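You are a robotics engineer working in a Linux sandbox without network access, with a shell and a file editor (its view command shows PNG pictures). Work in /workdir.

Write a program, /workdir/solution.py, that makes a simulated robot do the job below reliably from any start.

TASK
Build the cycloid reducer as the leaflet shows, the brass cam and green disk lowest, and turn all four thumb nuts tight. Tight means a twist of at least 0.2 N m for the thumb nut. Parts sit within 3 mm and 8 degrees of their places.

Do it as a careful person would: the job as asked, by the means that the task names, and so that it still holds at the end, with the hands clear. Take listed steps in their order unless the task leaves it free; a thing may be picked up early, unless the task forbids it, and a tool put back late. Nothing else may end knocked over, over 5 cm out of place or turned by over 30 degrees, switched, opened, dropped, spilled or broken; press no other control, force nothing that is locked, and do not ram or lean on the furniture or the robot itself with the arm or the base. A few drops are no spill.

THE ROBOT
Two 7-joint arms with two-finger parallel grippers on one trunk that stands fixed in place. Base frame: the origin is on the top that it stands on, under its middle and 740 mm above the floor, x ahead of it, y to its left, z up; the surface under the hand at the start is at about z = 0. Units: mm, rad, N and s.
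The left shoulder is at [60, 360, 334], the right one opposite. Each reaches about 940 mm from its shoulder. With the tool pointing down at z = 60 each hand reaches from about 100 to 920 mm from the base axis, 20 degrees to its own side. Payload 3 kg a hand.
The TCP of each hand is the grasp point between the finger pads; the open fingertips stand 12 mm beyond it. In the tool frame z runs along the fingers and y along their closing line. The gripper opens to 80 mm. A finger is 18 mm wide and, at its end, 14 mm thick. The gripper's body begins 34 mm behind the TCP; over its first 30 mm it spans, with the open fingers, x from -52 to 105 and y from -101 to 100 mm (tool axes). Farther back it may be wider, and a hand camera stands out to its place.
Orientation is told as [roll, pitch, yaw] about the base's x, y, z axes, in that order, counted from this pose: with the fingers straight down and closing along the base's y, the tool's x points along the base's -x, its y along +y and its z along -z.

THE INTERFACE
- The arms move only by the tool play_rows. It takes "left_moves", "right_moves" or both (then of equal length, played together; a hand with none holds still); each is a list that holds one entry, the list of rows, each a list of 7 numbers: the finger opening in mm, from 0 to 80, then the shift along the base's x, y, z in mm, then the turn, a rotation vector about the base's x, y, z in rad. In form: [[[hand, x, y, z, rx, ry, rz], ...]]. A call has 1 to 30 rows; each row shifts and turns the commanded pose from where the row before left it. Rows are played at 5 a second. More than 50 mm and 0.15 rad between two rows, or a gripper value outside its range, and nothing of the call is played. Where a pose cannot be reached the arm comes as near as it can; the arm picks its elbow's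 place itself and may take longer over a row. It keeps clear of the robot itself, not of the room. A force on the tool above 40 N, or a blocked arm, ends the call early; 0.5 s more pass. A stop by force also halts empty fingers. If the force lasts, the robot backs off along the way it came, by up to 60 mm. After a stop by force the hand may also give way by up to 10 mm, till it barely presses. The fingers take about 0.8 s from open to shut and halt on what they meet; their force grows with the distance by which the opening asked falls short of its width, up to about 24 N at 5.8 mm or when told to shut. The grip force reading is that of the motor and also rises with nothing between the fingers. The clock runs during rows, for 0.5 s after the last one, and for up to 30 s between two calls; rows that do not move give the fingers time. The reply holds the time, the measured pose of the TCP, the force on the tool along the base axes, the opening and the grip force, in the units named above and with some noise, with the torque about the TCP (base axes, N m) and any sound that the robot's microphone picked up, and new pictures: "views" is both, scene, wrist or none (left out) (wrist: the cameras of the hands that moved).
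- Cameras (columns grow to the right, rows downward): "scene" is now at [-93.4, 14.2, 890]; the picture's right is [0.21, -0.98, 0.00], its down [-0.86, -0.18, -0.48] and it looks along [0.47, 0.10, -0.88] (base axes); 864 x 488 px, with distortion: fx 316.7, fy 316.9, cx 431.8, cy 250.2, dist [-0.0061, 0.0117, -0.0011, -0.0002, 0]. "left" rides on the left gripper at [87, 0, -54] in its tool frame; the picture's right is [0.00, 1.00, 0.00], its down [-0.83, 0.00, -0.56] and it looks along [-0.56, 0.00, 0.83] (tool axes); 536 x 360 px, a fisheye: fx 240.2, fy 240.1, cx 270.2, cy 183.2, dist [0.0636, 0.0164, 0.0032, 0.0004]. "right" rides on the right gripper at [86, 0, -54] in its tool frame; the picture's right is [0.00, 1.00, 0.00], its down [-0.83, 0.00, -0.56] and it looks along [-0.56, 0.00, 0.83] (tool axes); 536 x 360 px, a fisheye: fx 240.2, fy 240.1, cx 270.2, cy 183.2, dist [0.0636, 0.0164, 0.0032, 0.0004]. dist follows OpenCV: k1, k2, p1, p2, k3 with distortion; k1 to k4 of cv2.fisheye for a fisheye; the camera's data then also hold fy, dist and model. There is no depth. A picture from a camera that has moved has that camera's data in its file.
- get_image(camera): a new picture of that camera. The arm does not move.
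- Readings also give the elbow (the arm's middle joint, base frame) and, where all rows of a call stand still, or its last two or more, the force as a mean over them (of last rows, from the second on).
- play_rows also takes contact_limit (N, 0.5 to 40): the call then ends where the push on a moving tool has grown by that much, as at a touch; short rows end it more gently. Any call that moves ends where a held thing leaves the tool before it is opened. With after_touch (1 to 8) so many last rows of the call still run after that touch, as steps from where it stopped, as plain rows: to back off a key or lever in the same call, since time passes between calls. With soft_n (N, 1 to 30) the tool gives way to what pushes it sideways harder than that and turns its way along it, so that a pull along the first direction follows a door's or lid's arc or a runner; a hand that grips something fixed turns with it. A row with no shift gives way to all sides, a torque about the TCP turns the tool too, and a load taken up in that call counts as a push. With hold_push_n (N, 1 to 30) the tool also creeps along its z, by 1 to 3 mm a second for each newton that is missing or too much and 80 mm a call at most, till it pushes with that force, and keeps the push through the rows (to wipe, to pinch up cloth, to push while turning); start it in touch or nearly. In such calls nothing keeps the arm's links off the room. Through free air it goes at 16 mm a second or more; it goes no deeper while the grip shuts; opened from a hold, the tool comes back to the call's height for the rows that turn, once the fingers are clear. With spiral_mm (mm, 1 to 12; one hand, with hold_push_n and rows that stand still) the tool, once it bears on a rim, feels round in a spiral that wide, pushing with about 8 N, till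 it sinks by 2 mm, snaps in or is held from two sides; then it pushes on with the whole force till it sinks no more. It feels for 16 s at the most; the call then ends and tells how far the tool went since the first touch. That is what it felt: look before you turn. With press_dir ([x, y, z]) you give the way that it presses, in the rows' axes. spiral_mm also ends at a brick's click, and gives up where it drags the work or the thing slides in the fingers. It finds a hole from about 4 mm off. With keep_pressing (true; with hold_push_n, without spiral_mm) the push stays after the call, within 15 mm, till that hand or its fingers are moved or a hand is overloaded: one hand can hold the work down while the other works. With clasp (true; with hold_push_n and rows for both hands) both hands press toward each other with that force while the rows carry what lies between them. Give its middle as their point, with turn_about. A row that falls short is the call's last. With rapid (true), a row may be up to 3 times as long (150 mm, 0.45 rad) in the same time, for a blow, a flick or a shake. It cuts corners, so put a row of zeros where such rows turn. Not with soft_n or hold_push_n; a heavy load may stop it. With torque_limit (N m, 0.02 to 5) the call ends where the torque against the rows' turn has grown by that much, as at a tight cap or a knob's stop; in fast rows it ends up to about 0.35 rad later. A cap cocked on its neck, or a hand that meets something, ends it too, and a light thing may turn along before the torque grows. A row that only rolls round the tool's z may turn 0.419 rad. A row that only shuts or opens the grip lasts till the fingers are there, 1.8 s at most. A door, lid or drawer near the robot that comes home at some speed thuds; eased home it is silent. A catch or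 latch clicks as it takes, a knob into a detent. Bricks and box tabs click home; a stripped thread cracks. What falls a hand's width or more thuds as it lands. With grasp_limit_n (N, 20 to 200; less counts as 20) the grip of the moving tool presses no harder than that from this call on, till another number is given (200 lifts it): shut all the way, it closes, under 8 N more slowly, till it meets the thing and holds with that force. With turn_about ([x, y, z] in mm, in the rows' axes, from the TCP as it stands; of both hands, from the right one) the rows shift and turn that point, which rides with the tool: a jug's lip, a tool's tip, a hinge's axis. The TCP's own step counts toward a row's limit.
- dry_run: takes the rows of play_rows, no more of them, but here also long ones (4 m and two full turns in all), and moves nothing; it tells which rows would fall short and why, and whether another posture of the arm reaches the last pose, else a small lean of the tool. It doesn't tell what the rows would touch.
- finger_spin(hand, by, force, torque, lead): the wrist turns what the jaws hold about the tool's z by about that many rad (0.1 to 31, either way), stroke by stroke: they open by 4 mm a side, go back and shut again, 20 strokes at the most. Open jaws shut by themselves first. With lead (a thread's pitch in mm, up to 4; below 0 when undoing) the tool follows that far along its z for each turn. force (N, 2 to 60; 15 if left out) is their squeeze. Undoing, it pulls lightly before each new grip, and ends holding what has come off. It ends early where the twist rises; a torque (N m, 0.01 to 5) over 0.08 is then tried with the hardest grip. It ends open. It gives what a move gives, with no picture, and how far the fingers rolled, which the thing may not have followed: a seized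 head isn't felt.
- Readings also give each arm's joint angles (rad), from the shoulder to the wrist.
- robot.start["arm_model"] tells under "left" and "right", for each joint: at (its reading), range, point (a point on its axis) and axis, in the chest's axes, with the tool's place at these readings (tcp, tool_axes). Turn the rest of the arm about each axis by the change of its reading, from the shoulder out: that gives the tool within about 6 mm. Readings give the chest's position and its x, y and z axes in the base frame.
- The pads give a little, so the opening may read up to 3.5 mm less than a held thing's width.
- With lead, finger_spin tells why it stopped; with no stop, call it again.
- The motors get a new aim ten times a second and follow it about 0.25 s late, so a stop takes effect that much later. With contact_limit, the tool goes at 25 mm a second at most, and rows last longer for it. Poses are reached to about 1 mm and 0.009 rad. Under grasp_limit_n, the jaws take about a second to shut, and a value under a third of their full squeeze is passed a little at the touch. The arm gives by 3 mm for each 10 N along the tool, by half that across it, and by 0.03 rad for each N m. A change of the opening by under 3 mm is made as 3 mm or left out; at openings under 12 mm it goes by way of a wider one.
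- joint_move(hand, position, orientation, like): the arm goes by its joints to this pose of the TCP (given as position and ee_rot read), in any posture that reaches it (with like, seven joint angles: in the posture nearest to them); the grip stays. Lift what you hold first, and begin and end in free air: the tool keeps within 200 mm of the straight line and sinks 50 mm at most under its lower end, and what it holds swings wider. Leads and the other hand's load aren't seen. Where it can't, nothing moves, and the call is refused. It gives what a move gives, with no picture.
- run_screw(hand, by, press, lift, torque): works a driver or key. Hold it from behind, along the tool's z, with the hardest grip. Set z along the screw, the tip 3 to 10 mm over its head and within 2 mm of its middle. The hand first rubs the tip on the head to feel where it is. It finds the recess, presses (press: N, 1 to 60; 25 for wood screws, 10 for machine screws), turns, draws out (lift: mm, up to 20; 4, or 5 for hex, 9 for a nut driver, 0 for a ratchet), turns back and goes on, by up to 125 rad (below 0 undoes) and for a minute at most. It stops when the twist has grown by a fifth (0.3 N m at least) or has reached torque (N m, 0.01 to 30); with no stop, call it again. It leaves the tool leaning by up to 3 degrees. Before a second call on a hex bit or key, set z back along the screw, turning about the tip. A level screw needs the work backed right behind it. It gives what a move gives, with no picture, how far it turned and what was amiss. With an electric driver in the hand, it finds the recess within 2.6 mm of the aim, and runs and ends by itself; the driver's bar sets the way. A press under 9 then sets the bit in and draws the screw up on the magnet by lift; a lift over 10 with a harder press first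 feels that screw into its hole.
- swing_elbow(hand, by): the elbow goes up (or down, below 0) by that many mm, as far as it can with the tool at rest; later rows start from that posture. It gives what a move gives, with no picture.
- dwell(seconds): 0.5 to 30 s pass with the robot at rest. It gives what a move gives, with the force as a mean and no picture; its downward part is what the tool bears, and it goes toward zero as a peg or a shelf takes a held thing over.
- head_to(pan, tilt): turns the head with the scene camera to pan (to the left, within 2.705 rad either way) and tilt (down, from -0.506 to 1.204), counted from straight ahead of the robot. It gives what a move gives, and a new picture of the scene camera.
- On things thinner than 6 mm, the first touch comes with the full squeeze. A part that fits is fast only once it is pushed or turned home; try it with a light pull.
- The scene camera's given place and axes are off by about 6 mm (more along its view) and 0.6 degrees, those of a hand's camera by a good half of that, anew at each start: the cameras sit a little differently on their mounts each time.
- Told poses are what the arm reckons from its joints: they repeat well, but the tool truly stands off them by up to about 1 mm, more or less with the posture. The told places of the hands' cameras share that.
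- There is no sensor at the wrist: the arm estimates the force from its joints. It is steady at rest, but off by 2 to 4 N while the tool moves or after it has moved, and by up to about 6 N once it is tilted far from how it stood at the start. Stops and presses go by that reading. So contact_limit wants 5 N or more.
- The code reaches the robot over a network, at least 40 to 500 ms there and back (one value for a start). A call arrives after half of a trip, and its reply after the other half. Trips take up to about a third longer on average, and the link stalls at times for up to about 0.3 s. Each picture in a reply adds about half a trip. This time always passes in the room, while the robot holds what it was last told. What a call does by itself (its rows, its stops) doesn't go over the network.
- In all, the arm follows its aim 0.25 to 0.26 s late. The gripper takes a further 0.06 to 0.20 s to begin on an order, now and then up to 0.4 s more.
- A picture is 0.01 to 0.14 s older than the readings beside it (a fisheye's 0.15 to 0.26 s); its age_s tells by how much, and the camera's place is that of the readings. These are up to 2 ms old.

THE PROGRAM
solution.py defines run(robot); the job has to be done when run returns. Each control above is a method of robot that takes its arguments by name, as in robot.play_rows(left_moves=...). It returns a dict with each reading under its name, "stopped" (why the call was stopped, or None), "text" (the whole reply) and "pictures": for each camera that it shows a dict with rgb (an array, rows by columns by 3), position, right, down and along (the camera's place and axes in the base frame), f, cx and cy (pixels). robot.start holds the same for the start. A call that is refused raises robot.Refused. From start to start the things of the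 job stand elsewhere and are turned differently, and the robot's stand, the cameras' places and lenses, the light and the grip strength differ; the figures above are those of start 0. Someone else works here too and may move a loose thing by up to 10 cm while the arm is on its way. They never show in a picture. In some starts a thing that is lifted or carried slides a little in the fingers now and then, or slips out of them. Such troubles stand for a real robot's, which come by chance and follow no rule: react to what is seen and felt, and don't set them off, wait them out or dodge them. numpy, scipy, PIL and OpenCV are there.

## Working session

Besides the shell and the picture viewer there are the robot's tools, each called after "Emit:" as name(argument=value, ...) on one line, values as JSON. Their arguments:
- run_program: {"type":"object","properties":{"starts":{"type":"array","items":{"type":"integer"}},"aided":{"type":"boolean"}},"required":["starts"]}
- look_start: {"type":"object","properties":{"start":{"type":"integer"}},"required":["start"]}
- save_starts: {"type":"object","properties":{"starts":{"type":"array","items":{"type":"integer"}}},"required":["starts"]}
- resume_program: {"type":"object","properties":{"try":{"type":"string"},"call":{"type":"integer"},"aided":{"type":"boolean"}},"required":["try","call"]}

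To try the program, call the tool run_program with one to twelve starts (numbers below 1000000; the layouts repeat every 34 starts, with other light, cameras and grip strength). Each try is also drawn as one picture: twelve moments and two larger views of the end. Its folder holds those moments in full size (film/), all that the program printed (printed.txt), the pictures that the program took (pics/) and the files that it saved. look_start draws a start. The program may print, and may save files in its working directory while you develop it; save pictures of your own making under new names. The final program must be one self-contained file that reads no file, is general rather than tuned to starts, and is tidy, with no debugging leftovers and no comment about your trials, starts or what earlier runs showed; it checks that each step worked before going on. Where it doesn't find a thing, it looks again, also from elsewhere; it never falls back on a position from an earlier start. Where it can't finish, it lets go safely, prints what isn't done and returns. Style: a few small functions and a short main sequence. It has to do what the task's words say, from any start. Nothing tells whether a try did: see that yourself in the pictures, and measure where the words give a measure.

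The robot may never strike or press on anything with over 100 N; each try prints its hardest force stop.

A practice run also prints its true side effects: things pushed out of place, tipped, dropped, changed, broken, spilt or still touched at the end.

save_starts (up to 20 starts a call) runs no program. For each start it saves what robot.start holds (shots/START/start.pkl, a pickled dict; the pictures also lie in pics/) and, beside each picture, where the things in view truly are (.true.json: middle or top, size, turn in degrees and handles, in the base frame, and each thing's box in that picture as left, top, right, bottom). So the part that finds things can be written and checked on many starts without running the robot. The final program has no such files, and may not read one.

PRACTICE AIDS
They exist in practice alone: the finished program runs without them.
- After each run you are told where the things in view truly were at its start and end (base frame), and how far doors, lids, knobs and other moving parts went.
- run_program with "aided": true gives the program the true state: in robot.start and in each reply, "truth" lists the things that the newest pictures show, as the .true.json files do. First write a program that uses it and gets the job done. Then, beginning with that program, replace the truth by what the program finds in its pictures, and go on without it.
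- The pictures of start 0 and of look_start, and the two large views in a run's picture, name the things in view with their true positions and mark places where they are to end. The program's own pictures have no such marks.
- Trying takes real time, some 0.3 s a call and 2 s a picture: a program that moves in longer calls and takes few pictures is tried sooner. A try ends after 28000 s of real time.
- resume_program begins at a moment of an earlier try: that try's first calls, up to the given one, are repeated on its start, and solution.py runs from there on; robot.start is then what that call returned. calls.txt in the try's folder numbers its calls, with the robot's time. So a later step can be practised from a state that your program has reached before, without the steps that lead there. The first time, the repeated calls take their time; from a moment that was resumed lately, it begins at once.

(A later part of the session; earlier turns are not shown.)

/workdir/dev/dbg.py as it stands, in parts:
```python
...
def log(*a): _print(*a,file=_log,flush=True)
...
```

Emit:
run_program(starts=[34,35,44,59,2,3,5,6,7,15,20], aided=true)

```text
start 34: the program did not end by itself; ended at 127 s after 72 calls; force stops 0; side effects: none; picture: runs/039_start34/film.png
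truly, at the start (base frame, mm): ring roller middle [474.0, -75.0, 11.0], turned -143.0 degrees; ring roller middle [381.0, 250.0, 11.0], turned 65.0 degrees; ring roller middle [483.0, -258.0, 11.0], turned 158.0 degrees; ring roller middle [174.0, -188.0, 11.0], turned 86.0 degrees; ring roller middle [186.0, 186.0, 11.0], turned -83.0 degrees; ring roller middle [138.0, 151.0, 11.0], turned 52.0 degrees; ring roller middle [202.0, 67.0, 11.0], turned -37.0 degrees; ring roller middle [514.0, 67.0, 11.0], turned 7.0 degrees; brass cam middle [202.0, 590.0, 5.0], turned 43.0 degrees; lobed disk middle [354.0, 548.0, 4.0], turned -170.0 degrees; steel cam middle [478.0, 193.0, 5.0], turned 58.0 degrees; lobed disk middle [247.0, 388.0, 4.0], turned -9.0 degrees; output flange middle [418.0, 49.0, 25.0], turned 168.0 degrees; ball bearing middle [91.0, -165.0, 6.0], turned -36.0 degrees; spider cover middle [419.0, 356.0, 4.0], turned -168.0 degrees; thumb nut middle [262.0, -329.0, 6.0], turned -37.0 degrees
truly, at the end (base frame, mm): ring roller middle [474.0, -75.0, 11.0], turned -143.0 degrees; ring roller middle [381.0, 250.0, 11.0], turned 65.0 degrees; ring roller middle [483.0, -258.0, 11.0], turned 158.0 degrees; ring roller middle [174.0, -188.0, 11.0], turned 86.0 degrees; ring roller middle [186.0, 186.0, 11.0], turned -83.0 degrees; ring roller middle [138.0, 151.0, 11.0], turned 52.0 degrees; ring roller middle [202.0, 67.0, 11.0], turned -37.0 degrees; ring roller middle [514.0, 67.0, 11.0], turned 7.0 degrees; brass cam middle [202.0, 590.0, 5.0], turned 43.0 degrees; lobed disk middle [354.0, 548.0, 4.0], turned -170.0 degrees; steel cam middle [478.0, 193.0, 5.0], turned 58.0 degrees; lobed disk middle [247.0, 388.0, 4.0], turned -9.0 degrees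; output flange middle [418.0, 49.0, 25.0], turned 168.0 degrees; ball bearing middle [91.0, -165.0, 6.0], turned -36.0 degrees; spider cover middle [419.0, 356.0, 4.0], turned -168.0 degrees; thumb nut middle [262.0, -329.0, 6.0], turned -37.0 degrees

start 35: the program ran to its end; ended at 776 s after 353 calls; force stops 0; side effects: none; picture: runs/039_start35/film.png
truly, at the start (base frame, mm): ring roller middle [396.0, 163.0, 11.0], turned 131.0 degrees; ring roller middle [40.0, -171.0, 11.0], turned 140.0 degrees; ring roller middle [435.0, -19.0, 11.0], turned -141.0 degrees; ring roller middle [50.0, 62.0, 11.0], turned 137.0 degrees; ring roller middle [426.0, 31.0, 11.0], turned 14.0 degrees; ring roller middle [263.0, 119.0, 19.0], turned -37.0 degrees; ring roller middle [152.0, 89.0, 11.0], turned -100.0 degrees; ring roller middle [191.0, -232.0, 11.0], turned 100.0 degrees; brass cam middle [260.0, 540.0, 5.0], turned -61.0 degrees; lobed disk middle [30.0, 558.0, 4.0], turned 3.0 degrees; steel cam middle [319.0, 411.0, 5.0], turned -14.0 degrees; lobed disk middle [423.0, 422.0, 4.0], turned -174.0 degrees; output flange middle [351.0, -10.0, 25.0], turned 75.0 degrees; ball bearing middle [460.0, -205.0, 6.0], turned 143.0 degrees; spider cover middle [410.0, 262.0, 4.0], turned 177.0 degrees; thumb nut middle [74.0, -93.0, 6.0], turned 20.0 degrees
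truly, at the end (base frame, mm): ring roller middle [316.0, 200.0, 89.0], turned 108.0 degrees; ring roller middle [-56.0, -198.0, 11.0], turned 140.0 degrees; ring roller middle [220.0, 240.0, 89.0], turned -29.0 degrees; ring roller middle [299.0, 161.0, 89.0], turned -168.0 degrees; ring roller middle [260.0, 256.0, 89.0], turned 93.0 degrees; ring roller middle [260.0, 144.0, 89.0], turned -37.0 degrees; ring roller middle [204.0, 200.0, 89.0], turned -67.0 degrees; ring roller middle [299.0, 240.0, 89.0], turned 88.0 degrees; brass cam middle [260.0, 540.0, 5.0], turned -61.0 degrees; lobed disk middle [30.0, 558.0, 4.0], turned 3.0 degrees; steel cam middle [319.0, 411.0, 5.0], turned -14.0 degrees; lobed disk middle [423.0, 422.0, 4.0], turned -174.0 degrees; output flange middle [351.0, -10.0, 25.0], turned 75.0 degrees; ball bearing middle [460.0, -205.0, 6.0], turned 143.0 degrees; spider cover middle [410.0, 262.0, 4.0], turned 177.0 degrees; thumb nut middle [74.0, -93.0, 6.0], turned 20.0 degrees
Trying again: the roller is gone.
Trying again: the roller is not quite where it was.
Trying again: the roller is not quite where it was.
Trying again: the roller is not quite where it was.
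Trying again: the roller is not quite where it was.
Trying again: the lying roller is not quite where it was.
Trying again: the roller is not quite where it was.
Trying again: the right hand did not get to its place.
Trying again: the roller is gone.
Trying again: the roller is not quite where it was.
Trying again: the roller is not quite where it was.
Not done: the roller cannot be reached. Still to fit: roller, brass cam, green disk, steel cam, yellow disk, flange, bearing, cover, nut, nut, nut, nut. No nut is tight yet.
calls 353 cpu 165

start 44: the program ran to its end; ended at 665 s after 415 calls; force stops 0; side effects: none; picture: runs/039_start44/film.png
truly, at the start (base frame, mm): ring roller middle [123.0, 13.0, 11.0], turned 51.0 degrees; ring roller middle [188.0, -361.0, 9.0], turned -56.0 degrees; ring roller middle [426.0, -233.0, 11.0], turned 57.0 degrees; ring roller middle [145.0, -31.0, 11.0], turned -100.0 degrees; ring roller middle [359.0, -54.0, 11.0], turned -134.0 degrees; ring roller middle [134.0, -87.0, 11.0], turned 121.0 degrees; ring roller middle [94.0, -177.0, 11.0], turned -156.0 degrees; ring roller middle [524.0, -489.0, 11.0], turned -159.0 degrees; brass cam middle [391.0, 184.0, 5.0], turned -19.0 degrees; lobed disk middle [214.0, 220.0, 4.0], turned 53.0 degrees; steel cam middle [431.0, -45.0, 5.0], turned 109.0 degrees; lobed disk middle [169.0, 496.0, 4.0], turned -42.0 degrees; output flange middle [384.0, 40.0, 25.0], turned -162.0 degrees; ball bearing middle [389.0, -376.0, 6.0], turned 3.0 degrees; spider cover middle [434.0, 306.0, 4.0], turned -95.0 degrees; thumb nut middle [84.0, -126.0, 6.0], turned 3.0 degrees
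truly, at the end (base frame, mm): ring roller middle [204.0, 0.0, 89.0], turned -28.0 degrees; ring roller middle [430.0, -187.0, 9.0], turned -116.0 degrees; ring roller middle [220.0, -39.0, 89.0], turned 26.0 degrees; ring roller middle [316.0, 0.0, 89.0], turned -21.0 degrees; ring roller middle [260.0, -56.0, 89.0], turned 180.0 degrees; ring roller middle [300.0, 40.0, 89.0], turned 158.0 degrees; ring roller middle [260.0, 56.0, 89.0], turned 172.0 degrees; ring roller middle [220.0, 40.0, 89.0], turned -58.0 degrees; brass cam middle [391.0, 184.0, 5.0], turned -19.0 degrees; lobed disk middle [214.0, 220.0, 4.0], turned 53.0 degrees; steel cam middle [431.0, -45.0, 5.0], turned 109.0 degrees; lobed disk middle [169.0, 496.0, 4.0], turned -42.0 degrees; output flange middle [384.0, 40.0, 25.0], turned -162.0 degrees; ball bearing middle [389.0, -376.0, 6.0], turned 3.0 degrees; spider cover middle [434.0, 306.0, 4.0], turned -95.0 degrees; thumb nut middle [84.0, -126.0, 6.0], turned 3.0 degrees
Trying again: the roller is gone.
Trying again: the spot is not free.
Trying again: the spot is not free.
Trying again: the spot is not free.
Trying again: the spot is not free.
Trying again: the spot is not free.
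Trying again: the spot is not free.
Trying again: the spot is not free.
Trying again: the spot is not free.
Trying again: the right hand did not get to its place.
Trying again: the right hand did not get to its place.
Trying again: the right hand did not get to its place.
Trying again: the spot is not free.
Trying again: the spot is not free.
Trying again: the right hand did not get to its place.
Not done: the roller did not go in. Still to fit: roller, brass cam, green disk, steel cam, yellow disk, flange, bearing, cover, nut, nut, nut, nut. No nut is tight yet.
calls 415 cpu 167

start 59: the program ran to its end; ended at 2317 s after 922 calls; force stops 1, the hardest at 48 N; side effects: none; picture: runs/039_start59/film.png
truly, at the start (base frame, mm): ring roller middle [403.0, -73.0, 11.0], turned 56.0 degrees; ring roller middle [427.0, -255.0, 11.0], turned -172.0 degrees; ring roller middle [458.0, -184.0, 11.0], turned 81.0 degrees; ring roller middle [434.0, -292.0, 11.0], turned -112.0 degrees; ring roller middle [136.0, -21.0, 11.0], turned -18.0 degrees; ring roller middle [317.0, 157.0, 9.0], turned 164.0 degrees; ring roller middle [165.0, 54.0, 11.0], turned 173.0 degrees; ring roller middle [207.0, -7.0, 11.0], turned 142.0 degrees; brass cam middle [227.0, 43.0, 5.0], turned 171.0 degrees; lobed disk middle [148.0, 180.0, 4.0], turned -164.0 degrees; steel cam middle [431.0, 114.0, 5.0], turned -94.0 degrees; lobed disk middle [205.0, 467.0, 4.0], turned 140.0 degrees; output flange middle [527.0, -319.0, 25.0], turned -144.0 degrees; ball bearing middle [423.0, 45.0, 6.0], turned 115.0 degrees; spider cover middle [478.0, 410.0, 4.0], turned -71.0 degrees; thumb nut middle [399.0, -166.0, 6.0], turned -107.0 degrees
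truly, at the end (base frame, mm): ring roller middle [366.0, 50.0, 89.0], turned 66.0 degrees; ring roller middle [350.0, 10.0, 89.0], turned -145.0 degrees; ring roller middle [270.0, 90.0, 89.0], turned 127.0 degrees; ring roller middle [350.0, 90.0, 89.0], turned -76.0 degrees; ring roller middle [310.0, 106.0, 89.0], turned 5.0 degrees; ring roller middle [270.0, 10.0, 89.0], turned 36.0 degrees; ring roller middle [254.0, 50.0, 89.0], turned -81.0 degrees; ring roller middle [310.0, -6.0, 89.0], turned 164.0 degrees; lobed disk middle [311.0, 48.0, 82.0], turned -141.0 degrees; lobed disk middle [308.0, 53.0, 91.0], turned 166.0 degrees; output flange middle [311.0, 51.0, 105.0], turned -90.0 degrees; ball bearing middle [311.0, 50.0, 108.0], turned -110.0 degrees; spider cover middle [311.0, 50.0, 107.0], turned -90.0 degrees; thumb nut middle [367.0, 107.0, 117.0], turned -114.0 degrees; thumb nut middle [367.0, -7.0, 117.0], turned 118.0 degrees; thumb nut middle [253.0, -7.0, 117.0], turned -7.0 degrees
Trying again: the roller is not on its seat.
Trying again: the roller is not quite where it was.
Trying again: the roller is not quite where it was.
Trying again: the lying roller is not quite where it was.
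The reducer is built and tight.
calls 922 cpu 344

start 2: the program ran to its end; ended at 764 s after 349 calls; force stops 2, the hardest at 40 N; side effects: none; picture: runs/039_start2/film.png
truly, at the start (base frame, mm): ring roller middle [206.0, -112.0, 11.0], turned -51.0 degrees; ring roller middle [515.0, -252.0, 11.0], turned 6.0 degrees; ring roller middle [398.0, -613.0, 11.0], turned 72.0 degrees; ring roller middle [198.0, -550.0, 11.0], turned 176.0 degrees; ring roller middle [475.0, -179.0, 11.0], turned 150.0 degrees; ring roller middle [258.0, -282.0, 11.0], turned 90.0 degrees; ring roller middle [159.0, -195.0, 11.0], turned -61.0 degrees; ring roller middle [169.0, -318.0, 11.0], turned -133.0 degrees; brass cam middle [126.0, -65.0, 5.0], turned 53.0 degrees; lobed disk middle [134.0, 167.0, 4.0], turned 136.0 degrees; steel cam middle [84.0, -11.0, 5.0], turned 99.0 degrees; lobed disk middle [393.0, 271.0, 4.0], turned 37.0 degrees; output flange middle [472.0, -68.0, 25.0], turned 50.0 degrees; ball bearing middle [429.0, -361.0, 6.0], turned 6.0 degrees; spider cover middle [461.0, 102.0, 4.0], turned -96.0 degrees; thumb nut middle [412.0, -298.0, 6.0], turned 14.0 degrees
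truly, at the end (base frame, mm): ring roller middle [310.0, -206.0, 89.0], turned 72.0 degrees; ring roller middle [310.0, -94.0, 89.0], turned 118.0 degrees; ring roller middle [350.0, -189.0, 89.0], turned -171.0 degrees; ring roller middle [270.0, -189.0, 89.0], turned -95.0 degrees; ring roller middle [349.0, -110.0, 89.0], turned -177.0 degrees; ring roller middle [254.0, -150.0, 89.0], turned -125.0 degrees; ring roller middle [366.0, -150.0, 89.0], turned -36.0 degrees; ring roller middle [169.0, -318.0, 11.0], turned -133.0 degrees; brass cam middle [126.0, -65.0, 5.0], turned 53.0 degrees; lobed disk middle [134.0, 167.0, 4.0], turned 136.0 degrees; steel cam middle [84.0, -11.0, 5.0], turned 99.0 degrees; lobed disk middle [393.0, 271.0, 4.0], turned 37.0 degrees; output flange middle [472.0, -68.0, 25.0], turned 50.0 degrees; ball bearing middle [429.0, -361.0, 6.0], turned 6.0 degrees; spider cover middle [461.0, 102.0, 4.0], turned -96.0 degrees; thumb nut middle [412.0, -298.0, 6.0], turned 14.0 degrees
Trying again: the part slipped out of the fingers.
Trying again: the right hand did not get to its place.
Trying again: the right hand did not get to its place.
Trying again: the spot is not free.
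Trying again: the spot is not free.
Trying again: the spot is not free.
Trying again: the spot is not free.
Trying again: the spot is not free.
Trying again: the spot is not free.
Trying again: the part slipped out of the fingers.
Not done: the roller cannot be reached. Still to fit: roller, brass cam, green disk, steel cam, yellow disk, flange, bearing, cover, nut, nut, nut, nut. No nut is tight yet.
calls 349 cpu 181

start 3: the program ran to its end; ended at 1175 s after 498 calls; force stops 0; side effects: none; picture: runs/039_start3/film.png
truly, at the start (base frame, mm): ring roller middle [433.0, 231.0, 11.0], turned 148.0 degrees; ring roller middle [376.0, -159.0, 11.0], turned 145.0 degrees; ring roller middle [283.0, -180.0, 17.0], turned -140.0 degrees; ring roller middle [321.0, -84.0, 17.0], turned -141.0 degrees; ring roller middle [410.0, 5.0, 11.0], turned 96.0 degrees; ring roller middle [370.0, -3.0, 11.0], turned 150.0 degrees; ring roller middle [437.0, 146.0, 11.0], turned 124.0 degrees; ring roller middle [343.0, -246.0, 11.0], turned 158.0 degrees; brass cam middle [326.0, 288.0, 5.0], turned 153.0 degrees; lobed disk middle [195.0, 330.0, 4.0], turned 107.0 degrees; steel cam middle [404.0, 70.0, 5.0], turned 70.0 degrees; output flange middle [409.0, -77.0, 25.0], turned -78.0 degrees; ball bearing middle [614.0, -123.0, 6.0], turned 121.0 degrees; spider cover middle [387.0, 518.0, 4.0], turned 110.0 degrees; thumb nut middle [111.0, -32.0, 6.0], turned 146.0 degrees; thumb nut middle [113.0, 39.0, 6.0], turned -148.0 degrees
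truly, at the end (base frame, mm): ring roller middle [366.0, 150.0, 89.0], turned -120.0 degrees; ring roller middle [350.0, 190.0, 89.0], turned 168.0 degrees; ring roller middle [349.0, 110.0, 89.0], turned -72.0 degrees; ring roller middle [270.0, 190.0, 89.0], turned 180.0 degrees; ring roller middle [310.0, 206.0, 89.0], turned 142.0 degrees; ring roller middle [254.0, 150.0, 89.0], turned 117.0 degrees; ring roller middle [310.0, 94.0, 89.0], turned 66.0 degrees; ring roller middle [270.0, 110.0, 89.0], turned -18.0 degrees; brass cam middle [310.0, 147.0, 83.0], turned -93.0 degrees; lobed disk middle [301.0, 148.0, 96.0], turned -33.0 degrees; steel cam middle [404.0, 70.0, 5.0], turned 70.0 degrees; lobed disk middle [106.0, 506.0, 4.0], turned 93.0 degrees; output flange middle [409.0, -77.0, 25.0], turned -78.0 degrees; ball bearing middle [614.0, -123.0, 6.0], turned 121.0 degrees; spider cover middle [387.0, 518.0, 4.0], turned 110.0 degrees; thumb nut middle [111.0, -32.0, 6.0], turned 146.0 degrees
Trying again: the roller is gone.
Trying again: the green disk is not on its seat.
Not done: the green disk was not found. Still to fit: green disk, steel cam, yellow disk, flange, bearing, cover, nut, nut, nut, nut. No nut is tight yet.
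calls 498 cpu 218

start 5: the program ran to its end; ended at 1963 s after 678 calls; force stops 0; side effects: none; picture: runs/039_start5/film.png
truly, at the start (base frame, mm): ring roller middle [113.0, 162.0, 11.0], turned 126.0 degrees; ring roller middle [433.0, 73.0, 11.0], turned 138.0 degrees; ring roller middle [211.0, 205.0, 11.0], turned 137.0 degrees; ring roller middle [173.0, 51.0, 11.0], turned -3.0 degrees; ring roller middle [252.0, 14.0, 11.0], turned 31.0 degrees; ring roller middle [480.0, -187.0, 11.0], turned -176.0 degrees; ring roller middle [520.0, -302.0, 11.0], turned 153.0 degrees; ring roller middle [376.0, -200.0, 11.0], turned -129.0 degrees; brass cam middle [258.0, 372.0, 5.0], turned -164.0 degrees; lobed disk middle [379.0, 331.0, 4.0], turned -14.0 degrees; steel cam middle [199.0, 353.0, 5.0], turned -23.0 degrees; lobed disk middle [249.0, 536.0, 4.0], turned 36.0 degrees; output flange middle [291.0, -337.0, 25.0], turned -84.0 degrees; ball bearing middle [89.0, -198.0, 6.0], turned 24.0 degrees; spider cover middle [469.0, 506.0, 4.0], turned -132.0 degrees; thumb nut middle [417.0, -17.0, 6.0], turned -100.0 degrees
truly, at the end (base frame, mm): ring roller middle [310.0, 94.0, 89.0], turned 150.0 degrees; ring roller middle [366.0, 150.0, 89.0], turned 49.0 degrees; ring roller middle [350.0, 190.0, 89.0], turned 17.0 degrees; ring roller middle [310.0, 206.0, 89.0], turned -14.0 degrees; ring roller middle [254.0, 150.0, 89.0], turned 54.0 degrees; ring roller middle [350.0, 110.0, 89.0], turned -97.0 degrees; ring roller middle [270.0, 110.0, 89.0], turned 162.0 degrees; ring roller middle [270.0, 190.0, 89.0], turned -72.0 degrees; lobed disk middle [308.0, 147.0, 82.0], turned 11.0 degrees; lobed disk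 middle [311.0, 151.0, 91.0], turned -40.0 degrees; output flange middle [310.0, 151.0, 105.0], turned 166.0 degrees; ball bearing middle [310.0, 150.0, 108.0], turned 80.0 degrees; spider cover middle [310.0, 149.0, 107.0], turned -180.0 degrees; thumb nut middle [253.0, 93.0, 117.0], turned -46.0 degrees; thumb nut middle [367.0, 93.0, 117.0], turned -28.0 degrees; thumb nut middle [367.0, 207.0, 117.0], turned 63.0 degrees
Trying again: the steel cam is not quite where it was.
Trying again: the cover was missed.
The reducer is built and tight.
calls 678 cpu 234

start 6: the program ran to its end; ended at 1832 s after 603 calls; force stops 0; side effects: none; picture: runs/039_start6/film.png
truly, at the start (base frame, mm): ring roller middle [551.0, -229.0, 11.0], turned -83.0 degrees; ring roller middle [501.0, 163.0, 11.0], turned 41.0 degrees; ring roller middle [447.0, -114.0, 11.0], turned 61.0 degrees; ring roller middle [212.0, -190.0, 9.0], turned 76.0 degrees; ring roller middle [271.0, 242.0, 11.0], turned 150.0 degrees; ring roller middle [453.0, 47.0, 11.0], turned 84.0 degrees; ring roller middle [203.0, -7.0, 11.0], turned -33.0 degrees; ring roller middle [131.0, 14.0, 11.0], turned -26.0 degrees; brass cam middle [172.0, 211.0, 5.0], turned 172.0 degrees; lobed disk middle [378.0, 184.0, 4.0], turned 172.0 degrees; steel cam middle [149.0, 69.0, 5.0], turned -122.0 degrees; lobed disk middle [213.0, 462.0, 4.0], turned -147.0 degrees; output flange middle [451.0, -18.0, 25.0], turned 177.0 degrees; ball bearing middle [300.0, -418.0, 6.0], turned -113.0 degrees; spider cover middle [483.0, 391.0, 4.0], turned 35.0 degrees; thumb nut middle [490.0, -119.0, 6.0], turned 99.0 degrees
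truly, at the end (base frame, mm): ring roller middle [349.0, 10.0, 89.0], turned 22.0 degrees; ring roller middle [270.0, 11.0, 89.0], turned -14.0 degrees; ring roller middle [270.0, 90.0, 89.0], turned 139.0 degrees; ring roller middle [350.0, 90.0, 89.0], turned -49.0 degrees; ring roller middle [310.0, 107.0, 89.0], turned -175.0 degrees; ring roller middle [366.0, 50.0, 89.0], turned 120.0 degrees; ring roller middle [310.0, -6.0, 89.0], turned -23.0 degrees; ring roller middle [254.0, 50.0, 89.0], turned -60.0 degrees; lobed disk middle [309.0, 46.0, 82.0], turned 64.0 degrees; lobed disk middle [308.0, 52.0, 91.0], turned -141.0 degrees; output flange middle [311.0, 50.0, 105.0], turned -142.0 degrees; ball bearing middle [310.0, 50.0, 108.0], turned -11.0 degrees; spider cover middle [309.0, 50.0, 107.0], turned 0.0 degrees; thumb nut middle [367.0, -7.0, 117.0], turned 82.0 degrees; thumb nut middle [253.0, 107.0, 117.0], turned -28.0 degrees; thumb nut middle [253.0, -7.0, 117.0], turned -42.0 degrees
Trying again: the steel cam is not quite where it was.
Trying again: the flange is not quite where it was.
The reducer is built and tight.
calls 603 cpu 189

start 7: the program did not end by itself; ended at 126 s after 75 calls; force stops 0; side effects: none; picture: runs/039_start7/film.png
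truly, at the start (base frame, mm): ring roller middle [203.0, -231.0, 11.0], turned 61.0 degrees; ring roller middle [301.0, -507.0, 11.0], turned -175.0 degrees; ring roller middle [296.0, -648.0, 11.0], turned 100.0 degrees; ring roller middle [375.0, -720.0, 11.0], turned -89.0 degrees; ring roller middle [416.0, -88.0, 11.0], turned -30.0 degrees; ring roller middle [403.0, -582.0, 11.0], turned -107.0 degrees; ring roller middle [132.0, -458.0, 11.0], turned 120.0 degrees; ring roller middle [294.0, -315.0, 17.0], turned 139.0 degrees; brass cam middle [201.0, -117.0, 5.0], turned 43.0 degrees; lobed disk middle [174.0, 84.0, 4.0], turned -7.0 degrees; steel cam middle [465.0, -85.0, 5.0], turned 83.0 degrees; lobed disk middle [419.0, 242.0, 4.0], turned -92.0 degrees; output flange middle [471.0, -191.0, 25.0], turned 42.0 degrees; ball bearing middle [475.0, -471.0, 6.0], turned 21.0 degrees; spider cover middle [432.0, 37.0, 4.0], turned 160.0 degrees; thumb nut middle [472.0, -321.0, 6.0], turned 132.0 degrees
truly, at the end (base frame, mm): ring roller middle [203.0, -231.0, 11.0], turned 61.0 degrees; ring roller middle [301.0, -507.0, 11.0], turned -175.0 degrees; ring roller middle [296.0, -648.0, 11.0], turned 100.0 degrees; ring roller middle [375.0, -720.0, 11.0], turned -89.0 degrees; ring roller middle [416.0, -88.0, 11.0], turned -30.0 degrees; ring roller middle [403.0, -582.0, 11.0], turned -107.0 degrees; ring roller middle [132.0, -458.0, 11.0], turned 120.0 degrees; ring roller middle [294.0, -315.0, 17.0], turned 139.0 degrees; brass cam middle [201.0, -117.0, 5.0], turned 43.0 degrees; lobed disk middle [174.0, 84.0, 4.0], turned -7.0 degrees; steel cam middle [465.0, -85.0, 5.0], turned 83.0 degrees; lobed disk middle [419.0, 242.0, 4.0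], turned -92.0 degrees; output flange middle [471.0, -191.0, 25.0], turned 42.0 degrees; ball bearing middle [475.0, -471.0, 6.0], turned 21.0 degrees; spider cover middle [432.0, 37.0, 4.0], turned 160.0 degrees; thumb nut middle [472.0, -321.0, 6.0], turned 132.0 degrees

start 15: the program ran to its end; ended at 1949 s after 622 calls; force stops 1, the hardest at 54 N; side effects: none; picture: runs/039_start15/film.png
truly, at the start (base frame, mm): ring roller middle [158.0, -198.0, 11.0], turned -147.0 degrees; ring roller middle [431.0, -141.0, 11.0], turned -71.0 degrees; ring roller middle [401.0, -80.0, 11.0], turned -161.0 degrees; ring roller middle [367.0, -286.0, 9.0], turned -103.0 degrees; ring roller middle [214.0, -134.0, 11.0], turned 28.0 degrees; ring roller middle [447.0, -361.0, 11.0], turned 108.0 degrees; ring roller middle [460.0, -403.0, 11.0], turned 148.0 degrees; ring roller middle [371.0, -540.0, 11.0], turned -103.0 degrees; brass cam middle [252.0, 340.0, 5.0], turned -130.0 degrees; lobed disk middle [458.0, 48.0, 4.0], turned 135.0 degrees; steel cam middle [187.0, 325.0, 5.0], turned -46.0 degrees; lobed disk middle [298.0, 213.0, 4.0], turned 174.0 degrees; output flange middle [436.0, -247.0, 25.0], turned -144.0 degrees; ball bearing middle [145.0, -92.0, 6.0], turned 144.0 degrees; spider cover middle [485.0, 242.0, 4.0], turned -3.0 degrees; thumb nut middle [157.0, -283.0, 6.0], turned -91.0 degrees
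truly, at the end (base frame, mm): 
Trying again: the roller was missed.
The reducer is built and tight.
calls 622 cpu 172

start 20: the program ran to its end; ended at 870 s after 536 calls; force stops 0; side effects: none; picture: runs/039_start20/film.png
truly, at the start (base frame, mm): ring roller middle [452.0, -450.0, 11.0], turned -56.0 degrees; ring roller middle [431.0, -300.0, 11.0], turned 50.0 degrees; ring roller middle [228.0, -386.0, 9.0], turned -62.0 degrees; ring roller middle [181.0, -471.0, 11.0], turned 128.0 degrees; ring roller middle [337.0, -457.0, 17.0], turned 84.0 degrees; ring roller middle [303.0, -27.0, 11.0], turned 176.0 degrees; ring roller middle [404.0, -548.0, 11.0], turned -20.0 degrees; ring roller middle [197.0, -137.0, 11.0], turned -65.0 degrees; brass cam middle [274.0, 21.0, 5.0], turned -124.0 degrees; lobed disk middle [155.0, 202.0, 4.0], turned 128.0 degrees; steel cam middle [459.0, -126.0, 5.0], turned -117.0 degrees; lobed disk middle [440.0, 218.0, 4.0], turned 67.0 degrees; output flange middle [572.0, -425.0, 25.0], turned -119.0 degrees; ball bearing middle [92.0, -230.0, 6.0], turned 79.0 degrees; spider cover middle [409.0, 59.0, 4.0], turned -89.0 degrees; thumb nut middle [286.0, -540.0, 6.0], turned 135.0 degrees
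truly, at the end (base frame, mm): ring roller middle [350.0, -111.0, 89.0], turned 6.0 degrees; ring roller middle [271.0, -190.0, 89.0], turned 17.0 degrees; ring roller middle [200.0, -11.0, 9.0], turned 167.0 degrees; ring roller middle [310.0, -206.0, 89.0], turned -130.0 degrees; ring roller middle [310.0, -94.0, 89.0], turned 179.0 degrees; ring roller middle [366.0, -150.0, 89.0], turned 178.0 degrees; ring roller middle [349.0, -190.0, 89.0], turned 93.0 degrees; ring roller middle [254.0, -150.0, 89.0], turned -144.0 degrees; brass cam middle [274.0, 21.0, 5.0], turned -124.0 degrees; lobed disk middle [155.0, 202.0, 4.0], turned 128.0 degrees; steel cam middle [459.0, -126.0, 5.0], turned -117.0 degrees; lobed disk middle [440.0, 218.0, 4.0], turned 67.0 degrees; output flange middle [572.0, -425.0, 25.0], turned -119.0 degrees; ball bearing middle [92.0, -230.0, 6.0], turned 79.0 degrees; spider cover middle [409.0, 59.0, 4.0], turned -89.0 degrees; thumb nut middle [286.0, -540.0, 6.0], turned 135.0 degrees
Not done: the roller did not go in. Still to fit: roller, brass cam, green disk, steel cam, yellow disk, flange, bearing, cover, nut, nut, nut, nut. No nut is tight yet.
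calls 536 cpu 148
```

```bash
cd /workdir
dmesg 2>/dev/null | tail -3; f() { grep -v "pic \|confirm<discover" runs/039_start$1/log.txt | sed 's/  */ /g' | cut -c1-${W:-210}; }; f 44 | grep -A32 -m1 "grasp .* lying roller"; echo; echo ======; f 20 | grep -A40 -m1 "grasp .* lying roller"
```

```text
 > grasp right lying roller [ 188.2 -361.1 0. ] polar [149.6 -7.6 19.2 -3.4 -32. 36. ] call 261
 feel_to [-0.5 0.7 0.6 0.1 -0.1 0.2] r [ 223. -369.3 46.5] F [ 0.3 1.7 0.4] w 80.0 el 42 
 fit confirm<close_in lying roller 0.52 [ 0.1 -0. 0. -0. 0. 0.7] at [ 187.7 -361.8 0. ]
 fit confirm<close_in lying roller 0.61 [ 0. -0.1 0. -0. -0. -0.2] at [ 187.8 -361.9 0. ]
 feel_to [-0.5 0.4 0.3 0.1 -0.1 0.2] r [ 207.9 -380. 29.5] F [ 1.1 0.3 -0.5] w 80.0 el 54 
 feel_to [-0.5 0.1 0.4 0.1 -0.1 0.2] r [ 207.9 -380.3 19.6] F [-0.5 1.6 -0.4] w 80.0 el 60 
 grip r [ 207.9 -380.3 19.5] F [-0.6 1.6 -0.4] w 17.1 el 60 
 fit inspect roller 0.66 [-0.6 0.1 0.3 -0.4 -1.1 -0. ] at [ 3.7 -0.3 18.9]
 fit inspect roller 0.39 [ 1.3 0.2 0.4 -0. -0.2 -0. ] at [ 8.5 -0.1 15.5]
 fit inspect roller 0.42 [ 0.2 0. -0.1 0.2 0.1 0. ] at [ 3.6 -0.2 19.1]
 fit inspect roller 0.55 [-0.8 -0.2 -0.2 -0. 1.1 0. ] at [16.2 -0.5 13.2]
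 > put_aside call 276
 feel_to [-0.1 0.3 12. 0.1 0. 0.3] r [ 407.8 -114.1 19. ] F [ 0.7 -0.7 -0.9] w 17.1 el 2 l changed by as much as was asked; the commanded pose now lies on the row's line, as far along as the tool got
!! Trying again: the spot is not free.
 > install ROLLER call 281
 > put_aside call 281
 feel_to [ 0.2 0. 11.5 0. -0.1 0.3] r [ 408.7 -125.4 18.5] F [ 1.8 -3.6 -0.8] w 17.1 el 27 l changed by as much as was asked; the commanded pose now lies on the row's line, as far along as the tool got
!! Trying again: the spot is not free.
 > install ROLLER call 285
 > put_aside call 285
 feel_to [ 0.5 -0.1 11.4 -0.2 -0.3 0.2] r [ 407.1 -127.8 18.4] F [ 1.5 -1. 0.8] w 17.1 el 32 l changed by as much as was asked; the commanded pose now lies on the row's line, as far along as the tool got
!! Trying again: the spot is not free.
 > install ROLLER call 289
 > put_aside call 289
 feel_to [-0.3 -0.2 11.5 0.1 -0.1 0.2] r [ 403.9 -129.5 18.5] F [ 1.8 -1.8 0. ] w 17.1 el 39 l changed by as much as was asked; the commanded pose now lies on the row's line, as far along as the tool got
!! Trying again: the spot is not free.
 > install ROLLER call 293
 > put_aside call 293
 feel_to [ 0.2 0.8 11.4 0.3 -0. 0.2] r [ 408.1 -113.6 18.4] F [-0.4 0.6 0.9] w 17.1 el 7 l changed by as much as was asked; the commanded pose now lies on the row's line, as far along as the tool got
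!! Trying again: the spot is not free.
 > install ROLLER call 297
 > put_aside call 297
 feel_to [-0.1 0. 11.5 0.1 -0.1 0.4] r [ 408.4 -125.4 18.5] F [ 2.1 -3.2 -2.1] w 17.1 el 24 l changed by as much as was asked; the commanded pose now lies on the row's line, as far along as the tool got

======
 > grasp left lying roller [ 228.6 -384.7 -0. ] polar [764.2 -77.4 15.6 -29.1 -16.5 -4.7] call 252
 feel_to [ 0.2 -0.2 -0.3 -0.1 0.2 -0. ] l [ 233.2 -383.8 49.2] F [ 1.4 -0.3 1. ] w 30.9 el 64 
 fit confirm<close_in lying roller 0.80 [-0.4 0.4 0. -0. -0. 0.4] at [ 229.8 -385.7 -0. ]
 fit confirm<close_in lying roller 0.66 [-0.1 -0.1 -0. -0. -0. -0.2] at [ 228.9 -386.1 -0. ]
 feel_to [ 0.4 -0.1 -0.3 -0.1 0.2 -0.2] l [ 227.4 -387.2 25.3] F [ 2. 0.2 -0.9] w 30.9 el 61 
 feel_to [ 0.3 -0.3 0.1 -0.1 0.2 -0.2] l [ 227.3 -387.4 15.7] F [ 1.4 1.1 0.6] w 30.9 el 60 
 grip l [ 227.4 -387.4 15.8] F [ 1.4 1.1 0.7] w 16.9 el 60 
 fit inspect roller 0.66 [ 0.5 0.4 0.1 -0. -0.4 0. ] at [14.4 -0. 3.2]
 fit inspect roller 0.72 [ 0.1 0.1 -0. -0. -0.2 -0. ] at [ 12.6 0. 4.5]
 > put_aside call 263
 feel_to [ 0.5 -0.4 0.7 -0.2 0. 0.2] l [200.1 -11.9 16. ] F [ 0.7 1.6 -0.3] w 16.9 el 126 l changed by as much as was asked; the commanded pose now lies on the row's line, as far along as the tool got
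 > install ROLLER call 271
 joint_move left [0.826, 0.337, 0.038, 2.705, -1.204, -0.246, 0.291] None
 reaches NO choose [ 267. -104.6 95.1] fall short: row 3, 4, 5, 6, 7, 8, 9, 10, 11 (row 3: joint 6 at its end (1 is at the shoulder); short by 14.0 mm and 0.15 l [201.5 -4.8 59.4] F [ 0.1 1. -0.3] w 27.9 el 52 
 > grasp left lying roller [200. -9.7 0. ] polar [397.9 -69.5 13.5 12.3 -0. 0. ] call 275
 feel_to [-0.4 -0.1 0.6 0. -0. 0.2] l [196.1 -14.3 49.1] F [-0.4 1.7 -1.2] w 30.9 el 122 
 fit confirm<close_in lying roller 0.85 [-0.3 0. 0. -0. -0. -0.2] at [197.4 -10. 0. ]
 fit confirm<close_in lying roller 0.63 [-0. -0. 0. -0. -0. 0.2] at [197.2 -11. 0. ]
 feel_to [-0.3 -0.1 0.2 0. -0. 0.3] l [196.3 -14. 23.7] F [-0.8 0.7 -0.2] w 30.9 el 132 
 feel_to [ 0.3 -0.1 0.4 0. -0. 0.2] l [196.9 -14. 13.9] F [ 0. 0.8 -0.2] w 30.9 el 135 
 grip l [196.9 -13.9 13.9] F [ 0.1 0.8 -0.1] w 16.8 el 135 
 fit inspect roller 0.58 [ 0.8 0.2 -0.3 0.1 -0. -0. ] at [14.3 -0.1 5.7]
 fit inspect roller 0.73 [ 0.6 0. -0.1 0.2 -0.7 -0. ] at [14.7 -0. 5.5]
 > put_aside call 286
 joint_move left [1.223, 0.257, -0.002, 2.705, 0.005, 0.178, -0.567] None
 feel_to [-0.2 -0.1 0. 0.1 -0.3 -0. ] l [199.2 -13.1 14.1] F [ 0.3 0.6 0.2] w 16.8 el 4 
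 > install ROLLER call 293
 reaches NO choose [ 267. -104.6 95.1] fall short: row 9, 10, 13 (row 9: joint 5, 7 at its end (1 is at the shoulder); short by 5.0 mm and 0.07 rad; another po l [199.5 -11.9 59.5] F [ 0. 1. -0.1] w 27.8 el 3 
 > grasp left lying roller [200. -9.7 0. ] polar [397.9 -69.5 13.5 12.3 -0. 0. ] call 296
 feel_to [-0.6 -0.3 0.2 0.1 -0.1 0.1] l [196.9 -12.8 48.7] F [ 0.2 1.4 0.3] w 30.8 el 5 
 fit confirm<close_in lying roller 0.84 [ 0.1 0.1 0. -0. -0. -0.4] at [198.4 -8.7 0. ]
 fit confirm<close_in lying roller 0.73 [ 0.3 0. -0. -0. -0. 0.2] at [198.4 -9. 0. ]
 feel_to [-0.2 -0.4 -0.1 0.2 -0.2 -0.2] l [197.5 -12.3 23.4] F [-1.2 1.3 -0.6] w 30.8 el 6 
 feel_to [-0.1 -0.3 0.2 0.2 -0.2 -0.2] l [197.6 -12.2 13.7] F [-0.4 1.6 -1. ] w 30.8 el 5 
 grip l [197.6 -12.1 13.7] F [-0.3 1.6 -1.1] w 16.6 el 5 
 fit inspect roller 0.83 [-0.2 -0.1 -0.2 0.1 -0. 0. ] at [14.4 -0. 4.6]
 > put_aside call 307
 feel_to [ 0.7 0.4 0.3 0.2 -0.2 -0. ] l [200. -12.6 12.9] F [ 0.6 1.6 0.7] w 16.6 el 6 l changed by as much as was asked; the commanded pose now lies on the row's line, as far along as the tool got
 > install ROLLER call 313
 reaches NO choose [ 267. -104.6 95.1] fall short: row 9, 10, 13 (row 9: joint 5, 7 at its end (1 is at the shoulder); short by 3.0 mm and 0.052 rad; another p l [199.5 -12.6 57.9] F [ 0.7 0.8 -0.4] w 27.6 el 7
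 > grasp left lying roller [200. -9.7 0. ] polar [397.9 -69.5 13.5 12.3 -0. 0. ] call 316
```

```bash
cd /workdir; cat > dev/f.sh <<'E'
#!/bin/bash
# f.sh RUN START -> filtered log
grep -v "pic \|confirm<discover" /workdir/runs/$1_start$2/log.txt | sed 's/  */ /g;s/l changed by as much as was asked; the commanded pose now lies on the row.s line, as far along as the tool got/TOUCH/;s/ol passed its limit at/HIT/;s/(the readings are from after the stop); the commanded pose is now the measured one//;s/2 (\w* hand): it sank and bears again.*/SANK/' | cut -c1-${W:-190}
E
chmod +x dev/f.sh; dev/f.sh 039 2 | grep -B9 -A12 "slipped" | head -90
```

```text
 fit confirm<close_in roller 0.79 [ 0.7 0.1 0. 0. -0. -0. ] at [ 397.9 -613.9 0. ]
 fit confirm<close_in roller 0.63 [ 0.3 -0. 0. -0. 0. -0. ] at [ 398.2 -613.9 0. ]
 feel_to [-0.3 0. 1.4 0.1 0.1 -0.1] r [ 397. -614. 33.3] F [-0.2 2.3 -1.6] w 31.0 el 91 
 feel_to [-0.2 -0.2 1.2 0.1 0.1 -0.1] r [ 397.1 -614.2 23.1] F [ 0.6 0.9 -2.8] w 31.0 el 95 
 grip r [ 397.1 -614.2 23. ] F [ 0.6 0.9 -2.8] w 17.3 el 95 
 fit inspect roller 0.74 [-0.4 0. -0.1 0.3 -0.9 -0. ] at [ 4.9 0.1 22.5]
 fit inspect roller 0.58 [-1. -0.2 0.2 -0.3 -0.2 0. ] at [ 7.9 -0.1 19.8]
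 joint_move right [-0.546, 0.278, -0.002, 2.608, 1.187, 0.185, -1.908] None
 move FAILED <travel r [ 439.1 -404. 107.1] F [ 0.7 0.2 -4. ] w 0.0 el 10 stopped in row 11 (right hand): the held thing left the tool; the commanded pose is now the measured one
!! Trying again: the part slipped out of the fingers.
 > install ROLLER call 248
 > grasp right lying roller [ 489.6 -322.6 0. ] polar [433.1 5.4 15.6 14.2 -14.8 8.8] call 253
 feel_to [ 0.3 0.2 -0.1 0.2 0.1 0.3] r [ 492.8 -313.6 49.4] F [ 1.5 0.2 -0.2] w 31.0 el 41 
 fit confirm<close_in lying roller 0.64 [ 0.2 -0.2 0. -0. -0. 0.4] at [ 487.5 -324.7 0. ]
 fit confirm<close_in lying roller 0.61 [ 0.3 -0. -0. -0. -0. 0.8] at [ 487.6 -324.5 0. ]
 feel_to [ 0.1 0.1 -0. 0.2 0.2 0.2] r [ 489.3 -320.9 25.6] F [ 0.2 1.3 -2. ] w 31.0 el 44 
 feel_to [ 0.1 -0.2 -0.1 0.2 0.2 0.2] r [ 489.3 -321.2 15.5] F [ 0. 0.5 -1.2] w 31.0 el 46 
 grip r [ 489.3 -321.3 15.7] F [ 0.1 0.6 -0.9] w 16.6 el 46 
 fit inspect roller 0.63 [ 0.4 -0.1 -0.4 0.2 -0.1 -0. ] at [ 12.2 0.1 11.2]
 fit inspect roller 0.62 [ 0.4 -0. 0.1 0.1 -0.2 0. ] at [ 13. 0.1 10.6]
 fit inspect roller 0.28 [-1. -0.6 0.2 -0.2 0.1 -0. ] at [12.3 -0.5 10.1]
 fit inspect roller 0.22 [-0.3 0.1 0. 0.1 -0.3 0. ] at [ 9.9 -0.3 10.4]
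--
 feel_to [ 0.6 0.6 12.1 -0. 0.2 -0.2] r [ 237. 52. 26.2] F [ 1.2 1.5 0.7] w 16.6 el 100 TOUCH
!! Trying again: the spot is not free.
 > install ROLLER call 298
 > put_aside call 298
 feel_to [ 1.3 1. 12.2 -0. 0.3 0.2] r [ 243.2 54.6 26.3] F [ 2.3 0.5 -0.5] w 16.6 el 76 TOUCH
!! Trying again: the spot is not free.
 > install ROLLER call 302
 > put_aside call 302
 move FAILED <travel r [ 237.6 54. 45. ] F [ 0.5 0.7 -2.1] w 0.0 el 89 stopped in row 11 (right hand): the held thing left the tool; the commanded pose is now the measured one
!! Trying again: the part slipped out of the fingers.
 > install ROLLER call 305
 joint_move right [1.133, 0.361, 0.03, 2.473, -0.417, 0.407, -0.651] None
 > grasp right lying roller [ 252.6 20. 0. ] polar [429.1 63.6 16.5 6.3 -26.8 21.5] call 311
 feel_to [ 0.4 -0.1 0.1 0.2 -0.2 -0.2] r [ 245.6 35.5 47.2] F [-0.1 0.4 -1.3] w 31.0 el 37 
 fit confirm<close_in lying roller 0.57 [ 0.4 0.2 0. -0. -0. 1.6] at [ 253.7 18. 0. ]
 fit confirm<close_in lying roller 0.58 [ 0.3 0. -0. -0. -0. 0.7] at [ 253.6 18.2 0. ]
 feel_to [-0.1 0.1 0.4 0.1 -0.2 0.1] r [ 251.6 22.8 26.9] F [-0.5 2.4 -0.9] w 31.0 el 38 
 feel_to [ 0.5 -0.6 -0.3 0.1 -0.2 0.1] r [ 252.2 22.1 16.2] F [-0.2 0.8 0.3] w 31.0 el 39 
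 grip r [ 252.1 22.1 16.3] F [ 0. 0.8 0.4] w 16.9 el 39 
 fit inspect roller 0.69 [ 0.3 0. 0.1 0.2 0.5 0. ] at [ 8.1 0.2 14.8]
 fit inspect roller 0.59 [ 0.1 -0.1 -0.2 -0.3 -1. -0. ] at [ 0.3 0.1 19.5]
 fit inspect roller 0.50 [ 1.1 -0.1 -0.1 0.1 0.1 0. ] at [ 7.5 0.2 15.7]
```

```bash
cd /workdir; dev/f.sh 039 3 | grep -A42 -m1 "install GREEN"; for s in 59 15; do echo "== $s"; dev/f.sh 039 $s | grep -B7 -A4 "HIT"; done
```

```text
 > install GREEN DISK call 292
 joint_move right [1.147, 0.328, 0.012, 2.192, -0.419, 0.614, 1.691] None
 > grasp right green disk [194.5 331.3 -0.1] polar [ 734.8 79. 16.4 47.4 22.9 1. ] call 294
 feel_to [-0.4 -0.4 0.8 -0.2 -0. 0.2] r [ 208.5 360.3 50.3] F [-1.1 -0.2 0.8] w 45.8 el 105 
 fit confirm<close_in green disk 0.80 [-0.3 0.2 -0. 0. -0. 0. ] at [194.8 332.1 -0.1]
 fit confirm<close_in green disk 0.79 [ 0.3 -0.3 -0.1 0. -0. -0.1] at [193.9 331.9 -0.2]
 feel_to [-0.5 -0.6 0.8 -0.3 -0. 0.2] r [ 198.9 361.5 27.2] F [ 0.5 1. -1.4] w 45.8 el 103 
 feel_to [-0.2 -0.4 0.5 -0.3 -0. 0.2] r [ 199.2 361.7 16.9] F [ 0.5 0.8 0.5] w 45.8 el 102 
 grip r [ 198.7 361.7 17.9] F [ 1.1 1.6 2. ] w 34.4 el 101 
 fit inspect green disk 0.26 [-0. -0. -0.3 -0.4 -0.6 -0.4] at [ 6.9 30. 17.4]
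 fit inspect green disk 0.46 [-0. 0.4 -0. -0.6 0.3 -0.7] at [ 1.8 29.9 25.4]
 fit inspect green disk 0.54 [ 0.2 0.1 0. -0.4 -0.1 1.4] at [ 1.8 29.6 25.3]
 fit inspect green disk 0.40 [ 0.2 0.2 0.3 0.7 -0.1 1. ] at [-5.5 29.4 32.2]
 fit true_seat BASE 0.70 [-0.5 -0.6 0.2 -0. 0.1 0.1] at [ 309.9 149.8 0.1]
 feel_to [-0.2 0.6 5.1 -0.7 0.6 0.2] r [ 342.3 154.7 117.8] F [-0.4 0.5 -0.3] w 32.9 el 175 TOUCH
 press_in r [ 341.2 154.6 115.9] F [ 0.3 2.2 9.2] w 32.7 el 179 
 fit inspect green disk 0.24 [ 0.6 0. -0.1 -0.1 -0.3 -0.8] at [ 2. 29.1 25.3]
 fit inspect green disk 0.38 [-0.7 -1.2 -0.1 -0.2 0.3 -1.1] at [ 5.2 30.2 34.5]
 fit inspect green disk 0.41 [-0.7 -0.2 0.4 -0.1 1.9 -0.7] at [ 4.8 30.9 34.3]
 fit inspect green disk 0.84 [ 0.6 -0.9 -0.4 -0.3 0.9 0. ] at [ 2.9 30.8 23.9]
 fit inspect green disk 0.85 [ 0.3 -0.1 -0.1 0.1 -0.1 0.4] at [ 3.1 30.6 23.8]
 fit true_seat BASE 0.70 [-0.3 -0.6 -0.1 -0.1 0.1 -0. ] at [310.1 149.7 -0.1]
 feel_to [ 0.4 0.4 7.1 0.2 -0.1 -0.6] r [ 312. 114.3 119.5] F [ 0.6 2. -0.4] w 32.7 el 198 TOUCH
 press_in r [ 316.1 117.7 110.8] F [ 2.7 3.2 5.9] w 32.7 el 178 
 best_of check_seat green disk [7]/9
 fit check_seat green disk 0.38 [ 0.3 0.2 0. -0.5 0.3 -1.9] at [ 310.4 146.6 98.9]
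 joint_move right [1.524, 0.447, -0.072, 2.372, 1.332, -0.572, -0.415] None
 best_of check_seat green disk [7]/9
 fit check_seat green disk 0.37 [-0.2 -0.2 -0.1 -0.6 0.1 0.4] at [ 310. 147. 98.8]
 joint_move right [1.075, 0.311, 0.038, 2.166, -0.019, 0.661, -1.965] None
 best_of check_seat green disk [7]/9
 fit check_seat green disk 0.38 [-0.2 -0.1 -0.1 -0.5 0. 0.3] at [ 310.1 147.1 98.8]
!! Trying again: the green disk is not on its seat.
 > install GREEN DISK call 341
 joint_move right [1.117, 0.309, -0.007, 2.164, -0.002, 0.672, 0.41] None
 joint_move right [0.916, 0.283, 0.079, 2.136, -0.038, 0.724, -1.669] None
 joint_move right [1.307, 0.152, 0.054, 2.33, -0.017, 0.663, -1.698] None
 joint_move right [0.511, 0.208, 0.031, 2.25, -0.009, 0.688, -1.702] None
 joint_move right [0.906, 0.799, 0.037, 1.346, -0.002, 0.798, -1.679] None
 joint_move right [1.012, 0.599, 0.01, 1.737, -0.007, 0.609, 0.019] None
 joint_move right [1.22, -0.127, 0.061, 2.656, -0.026, 0.81, -1.74] None
 joint_move right [0.007, -0.335, -0.005, 1.84, -0.002, 1.637, 0.002] None
 joint_move left [-0.534, -0.346, -0.023, 2.779, -0.007, 1.107, 0.023] None
== 59
 feel_to [-0.6 -0.2 -0.7 0. -0.1 0.1] r [ 226.4 43.5 16.6] F [ 0. 1.6 1.2] w 43.2 el 324 
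 grip r [ 226.5 43.4 16.6] F [ 0. 1.5 1.1] w 29.0 el 325 
 fit inspect brass cam 0.44 [-0.3 0.1 -0.3 0.3 0.4 1.5] at [-6.8 -0.2 15.5]
 fit inspect brass cam 0.51 [ 0.2 0.3 0.1 0.3 -0.3 -0.4] at [-9.3 0.1 15.8]
 best_of inspect brass cam [42]/79
 fit inspect brass cam 0.49 [-0.1 0.2 -0.1 0.1 0.3 2. ] at [-6.9 0. 15.6]
 > put_aside call 388
 joint_move right [-0.005, 0.956, 1.185, 2.559, -1.759, 1.325, -0.562] stopped (right hand): the force on the toHIT 48 N 
 feel_to [-0.3 0.1 0.3 -0.2 -0. 0.2] r [ 441. 149.7 16.4] F [-0.4 2.9 3.8] w 29.0 el 189 
 > install BRASS CAM call 396
 joint_move right [0.808, 0.824, 0.01, 1.539, 0.424, 1.122, 0.707] None
 joint_move right [0.03, -0.339, -0.026, 1.848, -0.005, 1.628, 0.005] None
== 15
 fit inspect roller 0.75 [ 1.3 0. 0.4 -0.1 -0.4 0. ] at [ 7.9 1. 16.5]
 fit true_seat BASE 0.75 [-0.2 0.7 0.2 -0. -0. 0.1] at [309.9 -49.1 -0.1]
 feel_to [ 0.3 -0.5 20.2 -0.1 -0. 0.3] l [ 312.8 15.2 115.9] F [ 3.8 -1.2 2.5] w 16.8 el 315 TOUCH
 press_in l [ 313.5 13.5 93.6] F [ 3.3 0.4 1.9] w 16.8 el 320 SANK
 best_of check_seat roller [0]/9
 fit check_seat roller 0.70 [ 1.1 -0.4 -0. 0. -0.2 0.1] at [ 309.2 6.1 77.8]
 > install ROLLER call 96
 joint_move left [-0.887, 1.026, 1.173, 2.742, -0.548, 0.061, -1.232] stopped (left hand): the force on the toHIT 54 N 
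 > grasp left roller [401.5 -80. 0. ] polar [558.8 -52.1 23. 74.6 -19.8 34.9] call 99
 feel_to [ 2.8 -0.7 0.9 -0.1 -0.2 0.1] l [420.6 -87.1 53. ] F [ 0. -1.7 1. ] w 30.8 el 86 
!! Trying again: the roller was missed.
 > install ROLLER call 105
```

```bash
cd /workdir; grep -A48 -m1 "install GREEN" runs/039_start3/log.txt | grep "pic " | tr '\n' ' '; echo; grep -A28 -m1 "grasp .* lying roller" runs/039_start44/log.txt | grep "pic " | tr '\n' ' '; echo; grep -B12 -A42 -m1 "slipped" runs/039_start2/log.txt | cut -c1-100 | grep "pic \|inspect\|!!\|>"
```

```text
    pic 298 right     pic 300 right     pic 306 right     pic 310 right     pic 318 right     pic 322 right     pic 327 right     pic 333 right     pic 337 right     pic 341 right     pic 345 right     pic 349 right     pic 352 right 
    pic 264 right     pic 266 right     pic 272 right     pic 276 right 
    pic 238 right
    pic 244 right
    fit inspect roller 0.74 [-0.4  0.  -0.1  0.3 -0.9 -0. ] at [  4.9   0.1  22.5]
    fit inspect roller 0.58 [-1.  -0.2  0.2 -0.3 -0.2  0. ] at [ 7.9 -0.1 19.8]
!! Trying again: the part slipped out of the fingers.
  > install ROLLER call 248
    pic 251 right
  > grasp right lying roller [ 489.6 -322.6    0. ] polar [433.1   5.4  15.6  14.2 -14.8   8.8] call
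    pic 256 right
    pic 258 right
    pic 264 right
    fit inspect roller 0.63 [ 0.4 -0.1 -0.4  0.2 -0.1 -0. ] at [ 12.2   0.1  11.2]
    fit inspect roller 0.62 [ 0.4 -0.   0.1  0.1 -0.2  0. ] at [ 13.    0.1  10.6]
    pic 268 right
    fit inspect roller 0.28 [-1.  -0.6  0.2 -0.2  0.1 -0. ] at [12.3 -0.5 10.1]
    fit inspect roller 0.22 [-0.3  0.1  0.   0.1 -0.3  0. ] at [ 9.9 -0.3 10.4]
!! Trying again: the right hand did not get to its place.
  > install ROLLER call 275
  > put_aside  call 275
!! Trying again: the right hand did not get to its place.
  > install ROLLER call 278
  > put_aside  call 278
!! Trying again: the spot is not free.
  > install ROLLER call 282
  > put_aside  call 282
!! Trying again: the spot is not free.
  > install ROLLER call 286
  > put_aside  call 286
!! Trying again: the spot is not free.
  > install ROLLER call 290
  > put_aside  call 290
```

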